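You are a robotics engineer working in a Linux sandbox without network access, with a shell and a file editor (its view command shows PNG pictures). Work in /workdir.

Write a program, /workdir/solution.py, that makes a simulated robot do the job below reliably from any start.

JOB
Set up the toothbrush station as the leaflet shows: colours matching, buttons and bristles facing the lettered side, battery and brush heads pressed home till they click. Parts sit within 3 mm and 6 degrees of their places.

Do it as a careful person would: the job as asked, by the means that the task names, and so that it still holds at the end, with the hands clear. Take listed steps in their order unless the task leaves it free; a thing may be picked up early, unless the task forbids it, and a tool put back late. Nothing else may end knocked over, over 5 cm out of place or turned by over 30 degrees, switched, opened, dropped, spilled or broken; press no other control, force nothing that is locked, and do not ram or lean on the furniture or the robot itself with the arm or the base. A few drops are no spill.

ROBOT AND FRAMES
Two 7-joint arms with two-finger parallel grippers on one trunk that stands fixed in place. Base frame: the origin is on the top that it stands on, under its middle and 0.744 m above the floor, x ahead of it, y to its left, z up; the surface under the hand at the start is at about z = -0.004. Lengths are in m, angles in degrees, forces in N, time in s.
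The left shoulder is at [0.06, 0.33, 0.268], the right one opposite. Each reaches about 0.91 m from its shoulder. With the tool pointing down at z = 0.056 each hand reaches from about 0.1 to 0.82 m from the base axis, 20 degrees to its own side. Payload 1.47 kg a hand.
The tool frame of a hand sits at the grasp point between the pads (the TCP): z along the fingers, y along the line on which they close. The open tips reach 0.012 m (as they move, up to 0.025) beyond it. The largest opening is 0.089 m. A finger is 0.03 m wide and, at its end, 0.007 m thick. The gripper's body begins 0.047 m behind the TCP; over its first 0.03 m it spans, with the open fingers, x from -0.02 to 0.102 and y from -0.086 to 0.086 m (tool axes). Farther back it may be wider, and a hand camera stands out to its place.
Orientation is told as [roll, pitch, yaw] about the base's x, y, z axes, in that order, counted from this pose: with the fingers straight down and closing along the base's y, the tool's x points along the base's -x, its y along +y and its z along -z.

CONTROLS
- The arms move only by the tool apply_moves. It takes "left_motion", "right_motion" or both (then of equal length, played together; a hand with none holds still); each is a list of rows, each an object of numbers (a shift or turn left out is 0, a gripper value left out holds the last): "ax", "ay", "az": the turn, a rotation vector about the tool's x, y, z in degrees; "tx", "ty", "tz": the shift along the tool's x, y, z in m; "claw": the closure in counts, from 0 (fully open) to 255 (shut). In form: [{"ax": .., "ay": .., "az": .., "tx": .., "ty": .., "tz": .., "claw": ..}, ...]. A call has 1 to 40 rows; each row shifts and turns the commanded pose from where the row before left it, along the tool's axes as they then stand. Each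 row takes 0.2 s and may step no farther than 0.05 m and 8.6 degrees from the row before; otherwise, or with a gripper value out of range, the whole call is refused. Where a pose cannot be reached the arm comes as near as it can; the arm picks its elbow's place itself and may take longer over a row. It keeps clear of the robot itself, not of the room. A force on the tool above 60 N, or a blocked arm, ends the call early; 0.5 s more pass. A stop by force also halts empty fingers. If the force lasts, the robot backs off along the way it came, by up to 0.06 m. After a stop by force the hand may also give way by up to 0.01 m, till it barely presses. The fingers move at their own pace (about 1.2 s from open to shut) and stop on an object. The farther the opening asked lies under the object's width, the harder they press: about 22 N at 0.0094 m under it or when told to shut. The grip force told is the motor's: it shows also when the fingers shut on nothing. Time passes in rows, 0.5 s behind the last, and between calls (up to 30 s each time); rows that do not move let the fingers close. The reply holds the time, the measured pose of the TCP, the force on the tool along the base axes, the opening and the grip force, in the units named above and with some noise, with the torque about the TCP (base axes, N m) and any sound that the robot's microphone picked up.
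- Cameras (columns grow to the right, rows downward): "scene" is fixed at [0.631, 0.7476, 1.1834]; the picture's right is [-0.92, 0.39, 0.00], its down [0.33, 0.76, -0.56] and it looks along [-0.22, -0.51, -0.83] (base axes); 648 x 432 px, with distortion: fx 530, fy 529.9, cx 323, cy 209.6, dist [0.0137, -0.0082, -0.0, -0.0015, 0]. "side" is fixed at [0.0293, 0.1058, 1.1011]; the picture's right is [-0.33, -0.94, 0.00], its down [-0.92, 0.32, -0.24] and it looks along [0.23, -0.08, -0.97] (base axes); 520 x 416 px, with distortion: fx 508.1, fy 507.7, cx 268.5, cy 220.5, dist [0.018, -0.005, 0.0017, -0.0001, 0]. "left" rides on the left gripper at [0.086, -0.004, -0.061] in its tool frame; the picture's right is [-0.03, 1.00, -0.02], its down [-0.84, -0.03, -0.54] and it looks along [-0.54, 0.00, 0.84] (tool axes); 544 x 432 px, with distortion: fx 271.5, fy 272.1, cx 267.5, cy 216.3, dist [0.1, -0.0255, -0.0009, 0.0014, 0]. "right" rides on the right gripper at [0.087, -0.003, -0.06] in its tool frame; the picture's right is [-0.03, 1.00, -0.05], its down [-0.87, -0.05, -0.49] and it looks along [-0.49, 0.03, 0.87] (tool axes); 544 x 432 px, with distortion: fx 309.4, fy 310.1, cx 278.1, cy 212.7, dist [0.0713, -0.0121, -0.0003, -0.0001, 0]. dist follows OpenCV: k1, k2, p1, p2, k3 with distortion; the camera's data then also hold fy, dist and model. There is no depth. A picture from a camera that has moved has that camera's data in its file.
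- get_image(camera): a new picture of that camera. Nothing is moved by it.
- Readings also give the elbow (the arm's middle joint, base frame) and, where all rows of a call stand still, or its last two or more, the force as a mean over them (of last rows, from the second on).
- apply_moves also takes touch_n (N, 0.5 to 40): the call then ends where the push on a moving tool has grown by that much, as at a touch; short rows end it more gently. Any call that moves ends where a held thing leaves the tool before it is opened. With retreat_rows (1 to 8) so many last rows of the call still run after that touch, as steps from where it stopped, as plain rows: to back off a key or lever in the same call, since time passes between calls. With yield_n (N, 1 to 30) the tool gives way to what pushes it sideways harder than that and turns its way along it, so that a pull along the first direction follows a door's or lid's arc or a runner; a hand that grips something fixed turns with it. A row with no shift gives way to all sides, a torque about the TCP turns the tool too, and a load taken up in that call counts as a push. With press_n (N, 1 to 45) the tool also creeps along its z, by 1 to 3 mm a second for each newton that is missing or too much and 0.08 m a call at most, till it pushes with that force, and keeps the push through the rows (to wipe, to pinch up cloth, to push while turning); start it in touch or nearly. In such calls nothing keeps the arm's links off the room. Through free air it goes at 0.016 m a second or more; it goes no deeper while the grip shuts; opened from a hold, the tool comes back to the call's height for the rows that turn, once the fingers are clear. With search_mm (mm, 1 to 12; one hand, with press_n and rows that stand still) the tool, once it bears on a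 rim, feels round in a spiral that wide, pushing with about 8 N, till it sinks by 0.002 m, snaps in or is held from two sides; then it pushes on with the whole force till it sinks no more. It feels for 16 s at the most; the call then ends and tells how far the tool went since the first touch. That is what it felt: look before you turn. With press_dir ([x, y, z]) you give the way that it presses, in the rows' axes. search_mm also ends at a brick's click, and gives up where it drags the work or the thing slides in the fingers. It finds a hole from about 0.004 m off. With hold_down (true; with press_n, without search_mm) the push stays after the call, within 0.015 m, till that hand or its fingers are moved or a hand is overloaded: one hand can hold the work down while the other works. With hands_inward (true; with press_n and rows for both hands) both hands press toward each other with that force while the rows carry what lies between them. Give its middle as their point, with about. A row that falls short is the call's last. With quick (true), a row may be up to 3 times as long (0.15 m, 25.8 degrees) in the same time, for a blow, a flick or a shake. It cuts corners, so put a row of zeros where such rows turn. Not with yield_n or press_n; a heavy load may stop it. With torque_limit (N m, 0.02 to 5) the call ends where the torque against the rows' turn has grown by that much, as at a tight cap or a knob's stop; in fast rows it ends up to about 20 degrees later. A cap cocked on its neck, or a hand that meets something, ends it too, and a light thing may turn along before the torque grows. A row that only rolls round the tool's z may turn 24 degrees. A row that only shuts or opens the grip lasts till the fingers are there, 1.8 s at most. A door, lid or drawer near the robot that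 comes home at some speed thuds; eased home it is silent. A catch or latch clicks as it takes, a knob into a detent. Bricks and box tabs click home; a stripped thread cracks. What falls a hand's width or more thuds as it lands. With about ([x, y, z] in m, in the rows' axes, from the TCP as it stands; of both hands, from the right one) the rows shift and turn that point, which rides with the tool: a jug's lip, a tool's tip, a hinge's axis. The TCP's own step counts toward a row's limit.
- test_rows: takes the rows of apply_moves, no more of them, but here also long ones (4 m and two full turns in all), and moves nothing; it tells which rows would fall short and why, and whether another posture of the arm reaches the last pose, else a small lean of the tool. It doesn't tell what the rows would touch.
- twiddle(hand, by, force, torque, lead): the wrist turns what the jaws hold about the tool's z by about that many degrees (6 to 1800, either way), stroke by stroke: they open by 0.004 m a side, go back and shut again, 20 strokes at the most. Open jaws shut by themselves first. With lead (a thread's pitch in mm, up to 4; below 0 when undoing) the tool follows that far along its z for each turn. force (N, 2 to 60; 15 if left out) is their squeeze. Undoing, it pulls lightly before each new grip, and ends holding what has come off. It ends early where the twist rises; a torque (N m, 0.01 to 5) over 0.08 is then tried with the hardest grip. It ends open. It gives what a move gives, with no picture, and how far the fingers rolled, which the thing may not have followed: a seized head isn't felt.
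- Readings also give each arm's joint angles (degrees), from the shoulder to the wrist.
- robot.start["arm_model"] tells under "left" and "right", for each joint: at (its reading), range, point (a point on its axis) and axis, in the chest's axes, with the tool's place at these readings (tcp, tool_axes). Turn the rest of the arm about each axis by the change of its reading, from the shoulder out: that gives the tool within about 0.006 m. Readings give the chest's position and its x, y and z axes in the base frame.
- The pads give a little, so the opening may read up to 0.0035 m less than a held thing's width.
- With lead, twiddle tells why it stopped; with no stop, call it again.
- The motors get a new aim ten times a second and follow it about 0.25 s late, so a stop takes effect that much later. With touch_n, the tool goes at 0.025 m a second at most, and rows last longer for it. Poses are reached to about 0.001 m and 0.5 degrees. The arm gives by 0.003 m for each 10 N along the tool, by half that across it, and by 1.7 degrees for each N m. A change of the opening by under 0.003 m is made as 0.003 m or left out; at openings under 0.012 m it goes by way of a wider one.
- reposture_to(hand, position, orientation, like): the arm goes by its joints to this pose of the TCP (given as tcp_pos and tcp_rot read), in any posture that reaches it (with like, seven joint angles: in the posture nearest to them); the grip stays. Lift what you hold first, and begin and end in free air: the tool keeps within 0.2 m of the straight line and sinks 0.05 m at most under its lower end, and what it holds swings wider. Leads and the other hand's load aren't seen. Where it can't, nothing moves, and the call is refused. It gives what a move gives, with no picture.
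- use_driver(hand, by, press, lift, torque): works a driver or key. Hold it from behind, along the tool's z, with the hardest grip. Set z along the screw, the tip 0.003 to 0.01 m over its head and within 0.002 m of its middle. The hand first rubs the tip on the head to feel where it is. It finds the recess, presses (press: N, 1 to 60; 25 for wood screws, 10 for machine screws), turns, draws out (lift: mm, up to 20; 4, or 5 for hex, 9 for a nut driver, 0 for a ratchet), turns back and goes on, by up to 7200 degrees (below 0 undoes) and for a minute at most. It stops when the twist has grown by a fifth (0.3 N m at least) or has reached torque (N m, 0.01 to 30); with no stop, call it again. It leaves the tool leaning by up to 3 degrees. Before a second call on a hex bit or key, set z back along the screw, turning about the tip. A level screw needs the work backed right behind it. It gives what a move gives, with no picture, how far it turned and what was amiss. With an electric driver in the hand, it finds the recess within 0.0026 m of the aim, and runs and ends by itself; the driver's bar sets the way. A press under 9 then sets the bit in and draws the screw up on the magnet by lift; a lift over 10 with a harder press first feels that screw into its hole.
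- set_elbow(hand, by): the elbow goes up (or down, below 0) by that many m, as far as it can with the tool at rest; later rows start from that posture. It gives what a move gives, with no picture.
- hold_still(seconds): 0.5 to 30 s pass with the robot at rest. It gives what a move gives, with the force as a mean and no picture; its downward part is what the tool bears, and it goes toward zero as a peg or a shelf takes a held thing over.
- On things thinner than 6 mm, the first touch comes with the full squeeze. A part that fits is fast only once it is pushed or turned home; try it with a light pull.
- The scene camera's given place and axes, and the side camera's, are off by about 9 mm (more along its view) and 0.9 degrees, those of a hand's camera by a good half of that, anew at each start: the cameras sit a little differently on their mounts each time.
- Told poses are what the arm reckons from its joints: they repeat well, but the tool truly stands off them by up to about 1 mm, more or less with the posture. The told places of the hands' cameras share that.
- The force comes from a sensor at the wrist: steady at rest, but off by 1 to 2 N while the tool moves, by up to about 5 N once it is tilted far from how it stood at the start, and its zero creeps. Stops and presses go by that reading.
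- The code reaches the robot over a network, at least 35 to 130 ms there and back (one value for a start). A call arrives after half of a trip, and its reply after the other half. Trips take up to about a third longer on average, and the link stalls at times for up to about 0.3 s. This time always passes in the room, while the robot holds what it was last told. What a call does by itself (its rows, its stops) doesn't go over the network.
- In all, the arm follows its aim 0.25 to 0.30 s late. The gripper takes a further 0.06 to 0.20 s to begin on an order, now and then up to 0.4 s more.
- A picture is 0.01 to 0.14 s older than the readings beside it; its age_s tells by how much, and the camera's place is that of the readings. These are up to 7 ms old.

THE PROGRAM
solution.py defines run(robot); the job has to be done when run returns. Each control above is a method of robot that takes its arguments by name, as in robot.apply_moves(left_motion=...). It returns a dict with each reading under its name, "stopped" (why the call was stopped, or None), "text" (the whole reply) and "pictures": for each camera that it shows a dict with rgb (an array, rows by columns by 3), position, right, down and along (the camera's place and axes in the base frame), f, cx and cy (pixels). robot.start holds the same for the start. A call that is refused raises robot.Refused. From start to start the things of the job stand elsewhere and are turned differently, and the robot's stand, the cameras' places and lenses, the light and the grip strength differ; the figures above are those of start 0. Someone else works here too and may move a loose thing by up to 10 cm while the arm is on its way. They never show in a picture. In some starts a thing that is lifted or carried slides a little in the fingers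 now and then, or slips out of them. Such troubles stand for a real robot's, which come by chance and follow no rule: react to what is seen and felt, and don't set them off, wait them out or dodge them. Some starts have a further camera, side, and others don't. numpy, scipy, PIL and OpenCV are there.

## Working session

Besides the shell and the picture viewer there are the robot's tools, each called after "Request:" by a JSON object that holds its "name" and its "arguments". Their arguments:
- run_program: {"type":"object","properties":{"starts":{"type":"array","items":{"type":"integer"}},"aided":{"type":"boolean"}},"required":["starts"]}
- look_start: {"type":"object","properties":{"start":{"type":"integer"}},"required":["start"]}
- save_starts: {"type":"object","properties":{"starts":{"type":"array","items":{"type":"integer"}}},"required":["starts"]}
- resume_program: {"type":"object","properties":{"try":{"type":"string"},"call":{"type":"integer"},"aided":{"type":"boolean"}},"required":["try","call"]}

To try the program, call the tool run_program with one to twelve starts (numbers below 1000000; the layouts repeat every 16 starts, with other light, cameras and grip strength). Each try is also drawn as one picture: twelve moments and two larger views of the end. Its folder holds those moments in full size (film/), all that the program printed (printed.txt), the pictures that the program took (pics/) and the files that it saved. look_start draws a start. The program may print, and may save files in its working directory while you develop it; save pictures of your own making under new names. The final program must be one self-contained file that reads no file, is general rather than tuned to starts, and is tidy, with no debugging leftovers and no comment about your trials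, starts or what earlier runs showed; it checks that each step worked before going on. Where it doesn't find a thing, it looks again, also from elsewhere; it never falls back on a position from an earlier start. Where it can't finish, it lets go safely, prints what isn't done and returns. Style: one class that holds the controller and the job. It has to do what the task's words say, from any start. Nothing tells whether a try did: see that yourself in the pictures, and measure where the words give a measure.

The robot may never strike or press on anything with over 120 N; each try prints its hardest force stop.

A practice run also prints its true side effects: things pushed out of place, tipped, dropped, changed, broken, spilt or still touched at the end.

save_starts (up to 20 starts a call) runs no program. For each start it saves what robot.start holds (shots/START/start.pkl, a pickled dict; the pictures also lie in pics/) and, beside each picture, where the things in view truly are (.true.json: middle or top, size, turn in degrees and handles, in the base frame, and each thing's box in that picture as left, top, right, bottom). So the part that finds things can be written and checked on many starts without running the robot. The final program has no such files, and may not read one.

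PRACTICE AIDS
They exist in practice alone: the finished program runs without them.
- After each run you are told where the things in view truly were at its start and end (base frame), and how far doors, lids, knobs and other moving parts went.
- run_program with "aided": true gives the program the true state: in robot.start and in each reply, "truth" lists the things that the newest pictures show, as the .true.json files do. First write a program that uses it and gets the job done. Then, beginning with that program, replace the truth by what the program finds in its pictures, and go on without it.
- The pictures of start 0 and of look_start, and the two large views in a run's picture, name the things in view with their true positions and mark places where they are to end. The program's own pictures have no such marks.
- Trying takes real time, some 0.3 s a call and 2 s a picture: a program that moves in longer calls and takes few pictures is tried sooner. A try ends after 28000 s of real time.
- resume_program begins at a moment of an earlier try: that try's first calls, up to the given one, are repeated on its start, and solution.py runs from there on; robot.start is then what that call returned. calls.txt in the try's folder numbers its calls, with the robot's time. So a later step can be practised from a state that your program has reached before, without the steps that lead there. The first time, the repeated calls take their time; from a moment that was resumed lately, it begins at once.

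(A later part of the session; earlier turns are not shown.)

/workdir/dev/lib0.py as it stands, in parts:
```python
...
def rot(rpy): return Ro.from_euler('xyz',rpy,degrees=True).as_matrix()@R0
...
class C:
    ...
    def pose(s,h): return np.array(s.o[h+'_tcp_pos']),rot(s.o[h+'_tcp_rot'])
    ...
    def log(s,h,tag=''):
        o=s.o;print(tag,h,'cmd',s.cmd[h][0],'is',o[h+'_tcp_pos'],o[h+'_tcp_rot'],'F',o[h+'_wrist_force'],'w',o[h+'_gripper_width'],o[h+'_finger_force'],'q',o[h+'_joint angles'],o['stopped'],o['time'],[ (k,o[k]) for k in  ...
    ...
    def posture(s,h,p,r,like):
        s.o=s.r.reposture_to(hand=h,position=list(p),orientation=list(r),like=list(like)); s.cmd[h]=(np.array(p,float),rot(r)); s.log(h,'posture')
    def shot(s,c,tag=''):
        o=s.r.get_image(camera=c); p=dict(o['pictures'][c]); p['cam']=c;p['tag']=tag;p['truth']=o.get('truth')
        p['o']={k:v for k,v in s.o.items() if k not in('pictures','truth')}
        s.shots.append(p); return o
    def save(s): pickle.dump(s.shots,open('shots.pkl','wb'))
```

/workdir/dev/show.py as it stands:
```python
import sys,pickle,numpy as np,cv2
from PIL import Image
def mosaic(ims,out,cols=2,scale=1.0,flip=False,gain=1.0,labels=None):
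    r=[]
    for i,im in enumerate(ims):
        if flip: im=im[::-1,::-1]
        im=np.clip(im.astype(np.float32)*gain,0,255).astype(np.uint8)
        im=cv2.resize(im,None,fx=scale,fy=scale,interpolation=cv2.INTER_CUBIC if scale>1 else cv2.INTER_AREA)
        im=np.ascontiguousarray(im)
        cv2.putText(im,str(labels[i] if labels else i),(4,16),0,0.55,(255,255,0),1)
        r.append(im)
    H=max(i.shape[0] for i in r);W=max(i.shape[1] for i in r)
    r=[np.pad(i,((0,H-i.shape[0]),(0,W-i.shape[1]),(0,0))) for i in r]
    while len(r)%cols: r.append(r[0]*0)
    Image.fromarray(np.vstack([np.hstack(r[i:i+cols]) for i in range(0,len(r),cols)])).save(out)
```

View /workdir/viz/a.png

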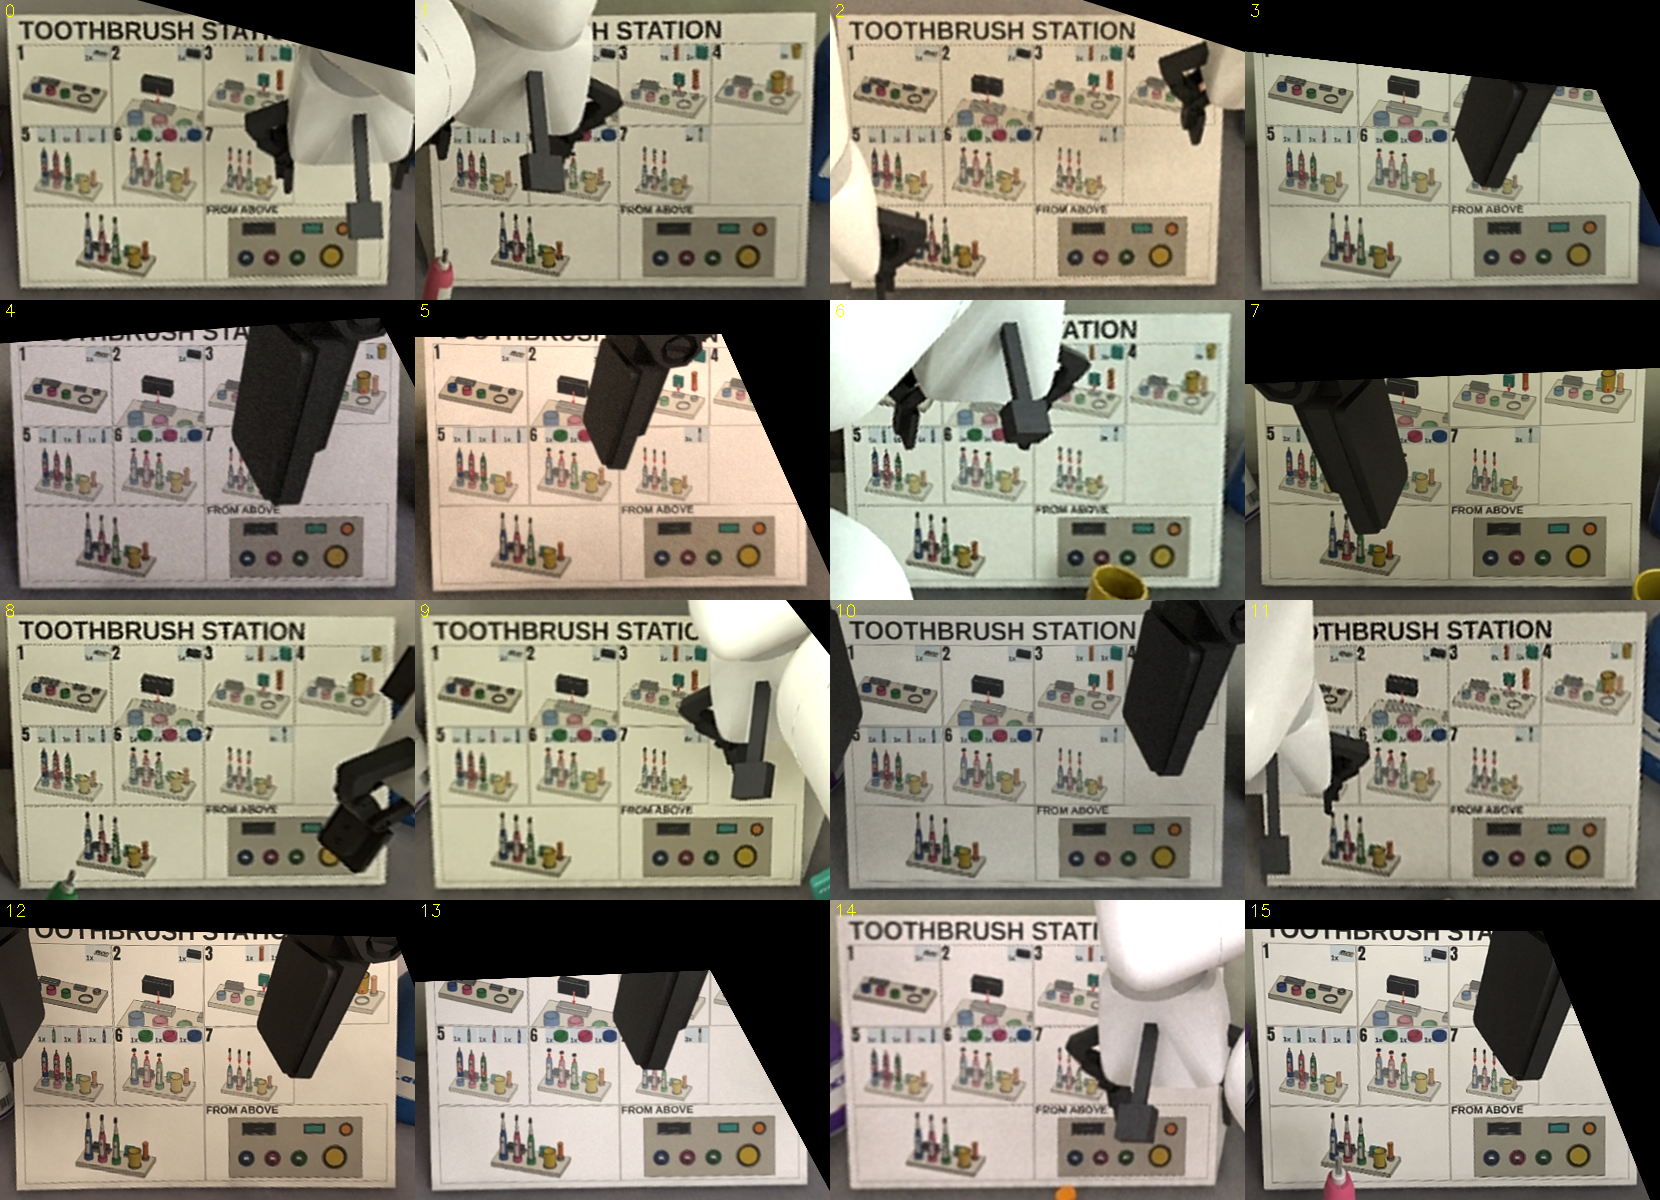

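```bash
cd /workdir; cut -c1-190 runs/004_start0/printed.txt | head -64; python3 -c "
import sys;sys.path.insert(0,'dev')
from show import *
s=pickle.load(open('runs/004_start0/shots.pkl','rb'))
mosaic([s[i]['rgb'] for i in (0,1,5,7,8,9,2,4,6)],'viz/a.png',3,1.1,True,1.3)
"
```

```text
posture left cmd [0.36 0.33 0.33] is [0.3604, 0.3303, 0.3298] [0.2, 0.0, -90.4] F [0.1, 0.0, 0.1] w 0.0887 0.0 q [-5.2, -35.2, 3.7, 131.6, 2.2, 83.3, 87.2] None 2.3 []
posture right cmd [ 0.36 -0.33  0.33] is [0.3601, -0.3304, 0.3301] [0.0, -0.1, 89.9] F [-0.3, 0.2, 0.0] w 0.0887 0.1 q [-5.4, -35.1, 3.8, 131.4, 2.3, 83.6, 87.5] None 7.5 []
 right cmd [ 0.3  -0.2   0.33] is [0.2994, -0.2002, 0.33] [0.0, 0.0, 90.0] F [0.3, 0.3, 0.0] w 0.0887 0.0 q [0.6, -43.6, 18.3, 134.4, 12.5, 87.7, 103.6] None 9.1 []
hold right cmd [ 0.3  -0.2   0.33] is [0.2994, -0.2002, 0.33] [0.0, -0.1, 90.0] F [0.2, 0.1, -0.1] w 0.0887 0.1 q [0.6, -43.6, 18.2, 134.5, 12.6, 87.7, 103.5] None 10.6 []
 right cmd [ 0.3003 -0.2     0.33  ] is [0.2994, -0.2002, 0.33] [0.0, -0.1, 90.0] F [0.1, 0.2, -0.3] w 0.0887 0.0 q [0.6, -43.6, 18.2, 134.5, 12.6, 87.7, 103.5] None 11.4 []
 right cmd [ 0.3006 -0.2     0.33  ] is [0.3006, -0.2006, 0.3297] [0.0, -0.1, 89.9] F [0.2, 0.0, -0.1] w 0.0887 0.2 q [0.5, -43.4, 18.2, 134.4, 12.5, 87.6, 103.5] None 12.2 []
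 right cmd [ 0.3009 -0.2     0.33  ] is [0.301, -0.1994, 0.3299] [0.0, -0.1, 90.0] F [0.2, 0.3, 0.0] w 0.0887 0.0 q [0.5, -43.3, 18.3, 134.3, 12.6, 87.5, 103.6] None 13.0 []
 right cmd [ 0.3012 -0.2     0.33  ] is [0.301, -0.1995, 0.3299] [0.0, -0.1, 90.0] F [0.2, 0.4, 0.0] w 0.0887 0.1 q [0.5, -43.3, 18.3, 134.3, 12.6, 87.5, 103.6] None 13.8 []
 right cmd [ 0.3009 -0.2     0.33  ] is [0.301, -0.1995, 0.3299] [0.0, -0.1, 90.0] F [0.2, 0.3, -0.1] w 0.0887 0.1 q [0.5, -43.3, 18.3, 134.3, 12.6, 87.5, 103.6] None 14.6 []
 right cmd [ 0.3006 -0.2     0.33  ] is [0.301, -0.1994, 0.3299] [0.0, -0.1, 90.0] F [0.2, 0.3, -0.2] w 0.0887 0.0 q [0.5, -43.3, 18.3, 134.3, 12.6, 87.5, 103.6] None 15.4 []
 right cmd [ 0.3003 -0.2     0.33  ] is [0.301, -0.1994, 0.3299] [0.0, -0.1, 90.0] F [-0.1, 0.3, -0.1] w 0.0887 0.1 q [0.5, -43.3, 18.3, 134.3, 12.6, 87.5, 103.6] None 16.2 []
 right cmd [ 0.3  -0.2   0.33] is [0.2997, -0.2003, 0.3299] [0.0, -0.1, 90.0] F [0.2, 0.3, 0.2] w 0.0887 0.1 q [0.6, -43.6, 18.2, 134.5, 12.6, 87.7, 103.5] None 17.0 []
 right cmd [ 0.3    -0.1995  0.33  ] is [0.3001, -0.1993, 0.3295] [0.0, -0.1, 90.0] F [0.0, 0.3, 0.3] w 0.0887 0.0 q [0.6, -43.5, 18.4, 134.4, 12.6, 87.6, 103.6] None 17.8 []
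 right cmd [ 0.3   -0.199  0.33 ] is [0.3001, -0.1994, 0.3296] [0.0, -0.1, 90.0] F [-0.1, 0.4, 0.0] w 0.0887 0.0 q [0.6, -43.5, 18.4, 134.4, 12.6, 87.6, 103.6] None 18.6 []
 right cmd [ 0.3    -0.1985  0.33  ] is [0.3005, -0.1984, 0.3296] [0.0, -0.1, 90.0] F [0.0, 0.3, 0.0] w 0.0887 0.0 q [0.6, -43.3, 18.5, 134.3, 12.7, 87.5, 103.7] None 19.4 []
 right cmd [ 0.3   -0.199  0.33 ] is [0.3002, -0.1992, 0.3296] [0.0, -0.1, 90.0] F [0.0, 0.0, 0.0] w 0.0887 0.1 q [0.5, -43.5, 18.4, 134.4, 12.6, 87.6, 103.6] None 20.2 []
 right cmd [ 0.3    -0.1995  0.33  ] is [0.3002, -0.1992, 0.3296] [0.0, -0.1, 90.0] F [0.0, 0.3, 0.0] w 0.0887 0.0 q [0.5, -43.5, 18.4, 134.4, 12.6, 87.6, 103.6] None 21.0 []
 right cmd [ 0.3  -0.2   0.33] is [0.2998, -0.2001, 0.3296] [0.0, -0.1, 90.0] F [0.0, 0.6, -0.1] w 0.0887 0.0 q [0.5, -43.6, 18.3, 134.5, 12.6, 87.6, 103.5] None 21.8 []
rows right cmd [ 0.3  -0.2   0.33] is [0.2997, -0.2001, 0.3295] [0.0, -0.1, 90.0] F [-0.2, 0.3, -0.2] w 0.0787 0.0 q [0.5, -43.6, 18.3, 134.5, 12.6, 87.6, 103.5] None 23.0 []
rows right cmd [ 0.3  -0.2   0.33] is [0.2997, -0.2002, 0.3295] [0.0, -0.1, 90.0] F [0.1, 0.3, -0.1] w 0.0679 0.0 q [0.5, -43.6, 18.3, 134.5, 12.6, 87.6, 103.5] None 24.2 []
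rows right cmd [ 0.3  -0.2   0.33] is [0.2998, -0.2002, 0.3294] [0.0, -0.1, 90.0] F [-0.1, 0.3, -0.1] w 0.058 0.0 q [0.5, -43.6, 18.3, 134.5, 12.6, 87.6, 103.5] None 25.4 []
rows right cmd [ 0.3  -0.2   0.33] is [0.2999, -0.2002, 0.3302] [0.0, -0.1, 90.0] F [-0.1, 0.4, 0.0] w 0.0468 0.1 q [0.5, -43.6, 18.2, 134.4, 12.6, 87.8, 103.5] None 26.4 []
rows right cmd [ 0.3  -0.2   0.33] is [0.2999, -0.2002, 0.3301] [0.0, -0.1, 90.0] F [0.3, 0.4, -0.1] w 0.0369 0.1 q [0.5, -43.6, 18.2, 134.4, 12.6, 87.8, 103.5] None 27.6 []
rows right cmd [ 0.3  -0.2   0.33] is [0.2999, -0.2002, 0.3301] [0.0, -0.1, 90.0] F [0.0, 0.5, -0.3] w 0.026 0.0 q [0.5, -43.6, 18.2, 134.4, 12.6, 87.8, 103.5] None 28.6 []
rows right cmd [ 0.3  -0.2   0.33] is [0.2999, -0.2002, 0.33] [0.0, -0.1, 90.0] F [0.0, 0.4, -0.3] w 0.0189 0.0 q [0.5, -43.6, 18.2, 134.4, 12.6, 87.8, 103.5] None 29.6 []
rows right cmd [ 0.3  -0.2   0.33] is [0.2999, -0.2002, 0.33] [0.0, -0.1, 90.0] F [-0.2, 0.1, 0.0] w 0.0115 0.0 q [0.5, -43.6, 18.2, 134.4, 12.6, 87.7, 103.5] None 30.7 []
rows right cmd [ 0.3  -0.2   0.33] is [0.2999, -0.2002, 0.3299] [0.0, -0.1, 90.0] F [0.1, 0.4, 0.0] w 0.0056 0.0 q [0.5, -43.6, 18.2, 134.4, 12.6, 87.7, 103.5] None 31.7 []
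rows right cmd [ 0.3  -0.2   0.33] is [0.2999, -0.2002, 0.3299] [0.0, -0.1, 90.0] F [-0.1, 0.2, -0.4] w 0.0 17.7 q [0.5, -43.6, 18.2, 134.4, 12.6, 87.7, 103.5] None 32.7 []
rows right cmd [ 0.3  -0.2   0.33] is [0.2999, -0.2002, 0.3297] [0.0, -0.1, 90.0] F [0.0, 0.5, -0.2] w 0.0887 0.1 q [0.5, -43.6, 18.2, 134.4, 12.6, 87.7, 103.5] None 34.7 []
 left cmd [0.33 0.15 0.3 ] is [0.3294, 0.1497, 0.2996] [0.2, 0.0, -90.3] F [0.1, 0.1, 0.3] w 0.0887 0.0 q [1.8, -34.3, 24.6, 133.0, 13.7, 78.9, 109.6] None 36.4 []
 right cmd [ 0.33 -0.02  0.42] is [0.3294, -0.0203, 0.4205] [0.1, -59.7, 90.0] F [0.2, 0.3, 0.1] w 0.0887 0.0 q [15.1, -37.5, 7.2, 138.0, 65.9, 67.5, 90.6] None 38.6 []
rows left cmd [0.33 0.15 0.3 ] is [0.3296, 0.15, 0.2998] [0.2, -0.1, -90.2] F [0.0, 0.1, 0.3] w 0.0431 0.1 q [1.8, -34.3, 24.5, 133.1, 13.8, 78.9, 109.6] None 40.3 []
rows left cmd [0.33 0.15 0.3 ] is [0.3296, 0.15, 0.2998] [0.2, -0.1, -90.2] F [0.1, 0.2, 0.1] w 0.0192 0.1 q [1.8, -34.3, 24.5, 133.1, 13.8, 78.9, 109.5] None 41.8 []
rows left cmd [0.33 0.15 0.3 ] is [0.3296, 0.15, 0.2998] [0.2, -0.1, -90.2] F [0.2, 0.2, 0.1] w 0.0 17.1 q [1.8, -34.3, 24.5, 133.1, 13.8, 78.9, 109.5] None 43.1 []
rows left cmd [0.33 0.15 0.3 ] is [0.3297, 0.15, 0.2996] [0.2, -0.1, -90.2] F [0.2, 0.1, 0.3] w 0.0887 0.0 q [1.8, -34.3, 24.5, 133.1, 13.8, 78.9, 109.5] None 45.2 []
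 left cmd [0.33 0.15 0.3 ] is [0.33, 0.1496, 0.3004] [-0.1, 0.2, -179.2] F [0.0, 0.4, -0.2] w 0.0887 0.0 q [21.1, -31.0, 10.0, 133.1, 5.1, 77.4, 29.4] None 48.2 []
 left cmd [0.33 0.15 0.3 ] is [0.33, 0.1501, 0.2997] [0.0, 0.0, 90.1] F [0.5, 0.2, -0.1] w 0.0887 0.1 q [41.0, -30.5, -5.8, 133.2, -3.1, 77.2, -53.2] None 51.2 []
 left cmd [0.33 0.3  0.3 ] is [0.3297, 0.3004, 0.2999] [-0.1, 0.2, 179.9] F [0.4, 0.1, 0.1] w 0.0887 0.1 q [12.0, -41.8, -4.0, 140.4, -2.8, 81.2, 9.4] None 54.3 []
 right cmd [ 0.25 -0.15  0.33] is [0.2493, -0.1501, 0.3297] [0.1, -0.2, 89.8] F [-0.1, 0.4, 0.0] w 0.0887 0.1 q [5.2, -48.7, 23.6, 135.3, 17.7, 90.9, 111.8] None 56.5 []
rows right cmd [ 0.25 -0.15  0.33] is [0.2493, -0.1497, 0.3298] [0.1, -0.2, 89.9] F [0.0, 0.3, 0.0] w 0.0887 0.0 q [5.2, -48.6, 23.7, 135.2, 17.8, 90.9, 111.8] None 57.4 []
 right cmd [ 0.24  -0.15   0.035] is [0.2405, -0.152, 0.0345] [0.0, 0.2, 89.9] F [0.3, 0.6, -0.1] w 0.0887 0.1 q [4.9, -21.5, 50.2, 170.6, 35.9, 28.5, 110.8] None 59.5 []
 right cmd [ 0.24 -0.15  0.  ] is [0.241, -0.1514, 0.0089] [-0.1, 0.0, 89.8] F [0.0, 0.2, 0.6] w 0.0887 0.2 q [0.9, -10.7, 52.7, 171.1, 29.2, 17.5, 115.3] stopped in row 15 (right hand): the
time: 63.2
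left_tcp_pos: [0.3297, 0.3003, 0.2998]
left_tcp_rot: [-0.1, 0.2, 180.0]
left_wrist_force: [0.2, -0.1, 0.0]
left_torque: [0.02, 0.03, 0.0]
left_gripper_width: 0.0887
left_finger_force: 0.0
left_joint angles: [12.0, -41.8, -4.0, 140.4, -2.8, 81.2, 9.4]
left_elbow: [-0.0919, 0.3661, 0.5211]

hold right cmd [ 0.24 -0.15  0.  ] is [0.241, -0.1514, 0.0089] [-0.1, 0.0, 89.8] F [0.5, 0.5, 0.5] w 0.0887 0.0 q [1.0, -10.7, 52.7, 171.1, 29.2, 17.5, 115.4] None 64.2 []
rows right cmd [ 0.24 -0.15  0.  ] is [0.2406, -0.1517, 0.0289] [-0.2, 0.0, 89.8] F [0.1, 0.2, -0.1] w 0.0887 0.1 q [5.9, -18.9, 49.0, 170.9, 34.0, 25.5, 112.2] None 65.0 []
rows right cmd [ 0.24 -0.15  0.  ] is [0.2407, -0.1516, 0.0289] [-0.2, 0.0, 89.8] F [-0.1, 0.0, -0.1] w 0.0679 0.0 q [5.9, -18.8, 49.0, 170.9, 33.9, 25.5, 112.2] None 66.4 []
 right cmd [ 0.24  -0.15   0.035] is [0.2404, -0.1494, 0.0348] [0.0, 0.5, 90.3] F [0.3, 0.3, -0.2] w 0.0679 0.1 q [6.3, -20.7, 48.8, 170.3, 33.4, 28.2, 112.5] None 67.2 []
 right cmd [ 0.24 -0.15  0.  ] is [0.2405, -0.1496, 0.0159] [0.0, 0.5, 90.4] F [-0.3, 0.5, 1.3] w 0.0679 0.0 q [2.4, -13.5, 52.2, 170.7, 30.4, 20.7, 114.6] stopped in row 12 (right hand): th

hold right cmd [ 0.24 -0.15  0.  ] is [0.2405, -0.1496, 0.0159] [0.0, 0.5, 90.4] F [-0.7, 0.6, 0.8] w 0.0679 0.1 q [2.4, -13.5, 52.1, 170.7, 30.4, 20.7, 114.5] None 71.2 []
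rows right cmd [ 0.24 -0.15  0.  ] is [0.2407, -0.1499, 0.0358] [0.1, 0.2, 90.3] F [0.8, 0.2, 0.4] w 0.0679 0.0 q [6.5, -20.9, 48.3, 170.3, 34.0, 28.4, 111.8] None 72.0 []
rows right cmd [ 0.24 -0.15  0.  ] is [0.2407, -0.1498, 0.0359] [0.2, 0.2, 90.3] F [0.1, 0.4, -0.1] w 0.0468 0.0 q [6.5, -20.9, 48.2, 170.3, 34.0, 28.5, 111.7] None 73.2 []
 right cmd [ 0.24  -0.15   0.035] is [0.239, -0.1502, 0.0346] [0.2, 0.1, 89.8] F [0.0, 0.2, -0.3] w 0.0468 0.1 q [6.7, -20.8, 48.4, 170.6, 34.4, 28.1, 112.2] None 74.0 []
 right cmd [ 0.24 -0.15  0.  ] is [0.2393, -0.1497, 0.02] [0.1, 0.1, 89.8] F [0.2, 0.2, -0.1] w 0.0468 0.1 q [4.0, -15.3, 50.9, 170.8, 32.6, 22.4, 113.5] stopped in row 10 (right hand): the 
```

View /workdir/viz/a.png

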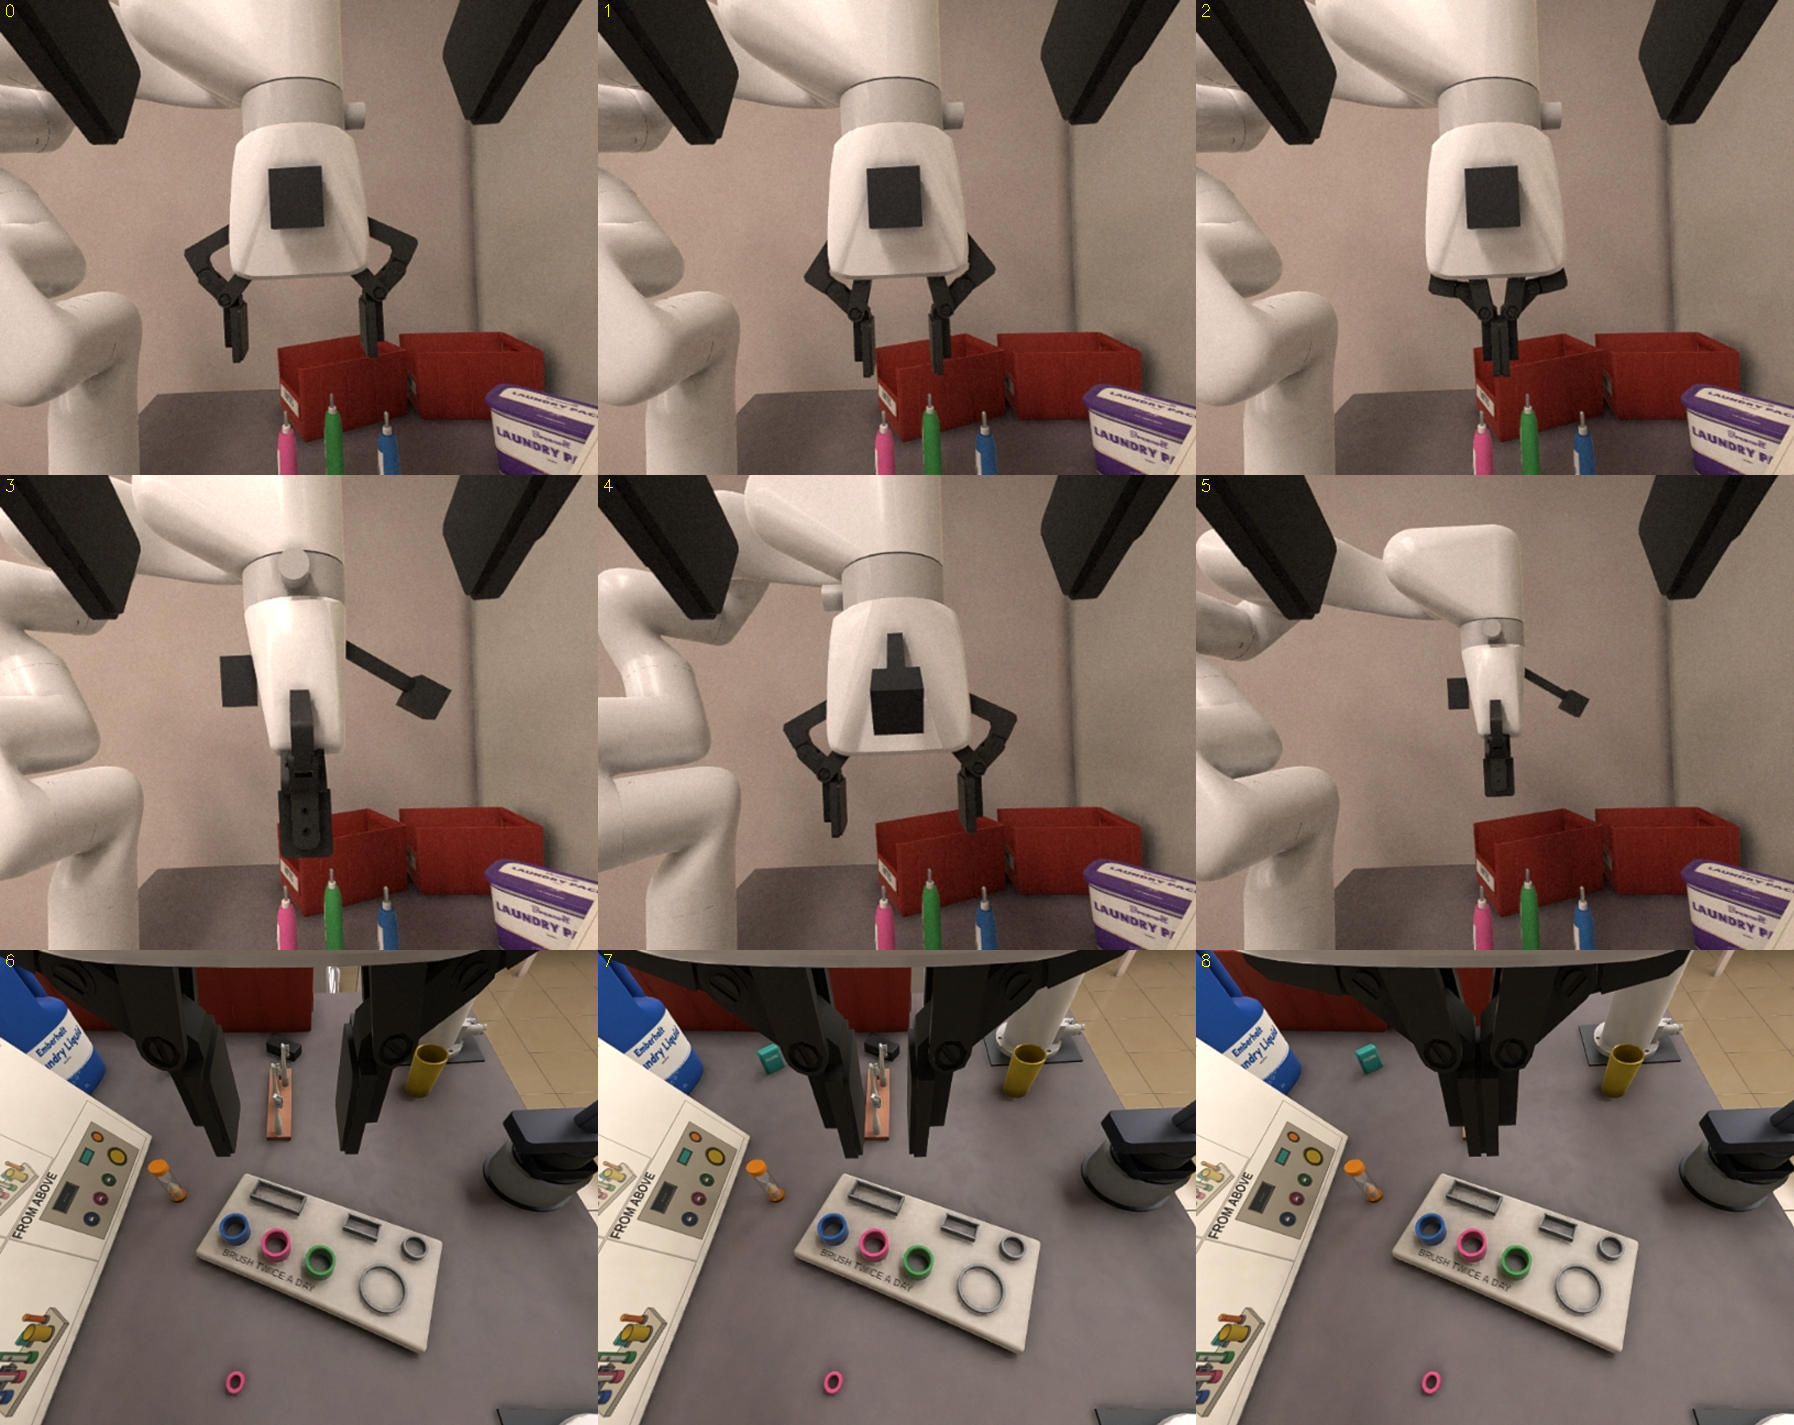

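```bash
cd /workdir; cat >> dev/lib0.py <<'E'
SIDE={'left':1,'right':-1}
def wrap(a): return (a+180)%360-180
def az(h,p): return np.degrees(np.arctan2(p[1]-0.33*SIDE[h],p[0]-0.06))
def wrist(h,p,R): return np.array(p)-0.25*R[:,2]
class D(C):
    def __init__(s,r):
        super().__init__(r); s.mount={}; s.yp={}
        for h in SIDE:
            p,R=s.pose(h);c=r.start['pictures'][h]
            s.mount[h]=(R.T@(c['position']-p),R.T@c['along']); s.yp[h]=(0,0)
        s.T={}
        for t in r.start['truth']: s.T.setdefault(t['name'],[]).append(t)
    def viewpose(s,h,target,dist,yaw,tilt):
        m,a=s.mount[h]; R=rot([0,np.degrees(np.arctan2(-a[0],a[2]))-tilt,yaw])
        return np.array(target)-R@(m+dist*a),np.degrees(np.arctan2(-a[0],a[2]))-tilt
    def jump(s,h,p,yaw,pitch=0):
        a=az(h,wrist(h,p,rot([0,pitch,yaw])))
        s.posture(h,p,[0,pitch,wrap(yaw)],[-SIDE[h]*a,-30,0,120,0,80,SIDE[h]*wrap(yaw-a-180)]); s.yp[h]=(wrap(yaw-a-180)+a+180,pitch)
    def to(s,h,p,yaw,pitch=0,**k):
        p=np.array(p,float);a=az(h,wrist(h,p,rot([0,pitch,yaw]))); yaw=wrap(yaw-a-180)+a+180
        y0,t0=s.yp[h];p0,Rc=s.cmd[h]
        n=int(max(np.linalg.norm(p-p0)/0.045,np.hypot(yaw-y0,pitch-t0)/8))+1
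        rows=[]
        for i in range(1,n+1):
            Rn=rot([0,t0+(pitch-t0)*i/n,y0+(yaw-y0)*i/n]);t=Rc.T@(p-p0)/n;a=Ro.from_matrix(Rc.T@Rn).as_rotvec(degrees=True);Rc=Rn
            rows.append(dict(tx=t[0],ty=t[1],tz=t[2],ax=a[0],ay=a[1],az=a[2]))
        rows.append(dict(tx=0))
        for i in range(0,len(rows),40): s.o=s.r.apply_moves(**{h+'_motion':rows[i:i+40]},**k)
        s.cmd[h]=(p,Rc);s.yp[h]=(yaw,pitch);s.log(h)
    def view(s,h,target,dist,yaw,tilt,tag):
        p,pitch=s.viewpose(h,target,dist,yaw,tilt); s.to(h,p,yaw,pitch); s.shot(h,tag)
    def park(s,h): s.jump(h,[0.3,0.48*SIDE[h],0.38],-90*SIDE[h])
E
cat dev/lib0.py > solution.py; cat >> solution.py <<'E'
def run(robot):
    c=D(robot)
    try: body(c,robot)
    finally: c.save()
def body(c,robot):
    for h in SIDE: c.park(h)
    for h,s in SIDE.items():
        for x,y in ((0.25,0.5),(0.5,0.48),(0.5,0.17),(0.2,0.17)):
            c.view(h,[x,y*s,0],0.45,-90*s,0,'survey')
        b=[t for sh in c.shots for t in sh['truth'] if t['name']=='station base'][0]
        for yaw,tilt in ((-60,25),(-135,5),(-200,30),(-290,15)):
            c.view(h,b['centre'],0.33/np.cos(np.radians(tilt))-0.02,yaw*s,tilt,'base')
        c.park(h)
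E
```

```text
(no output)
```

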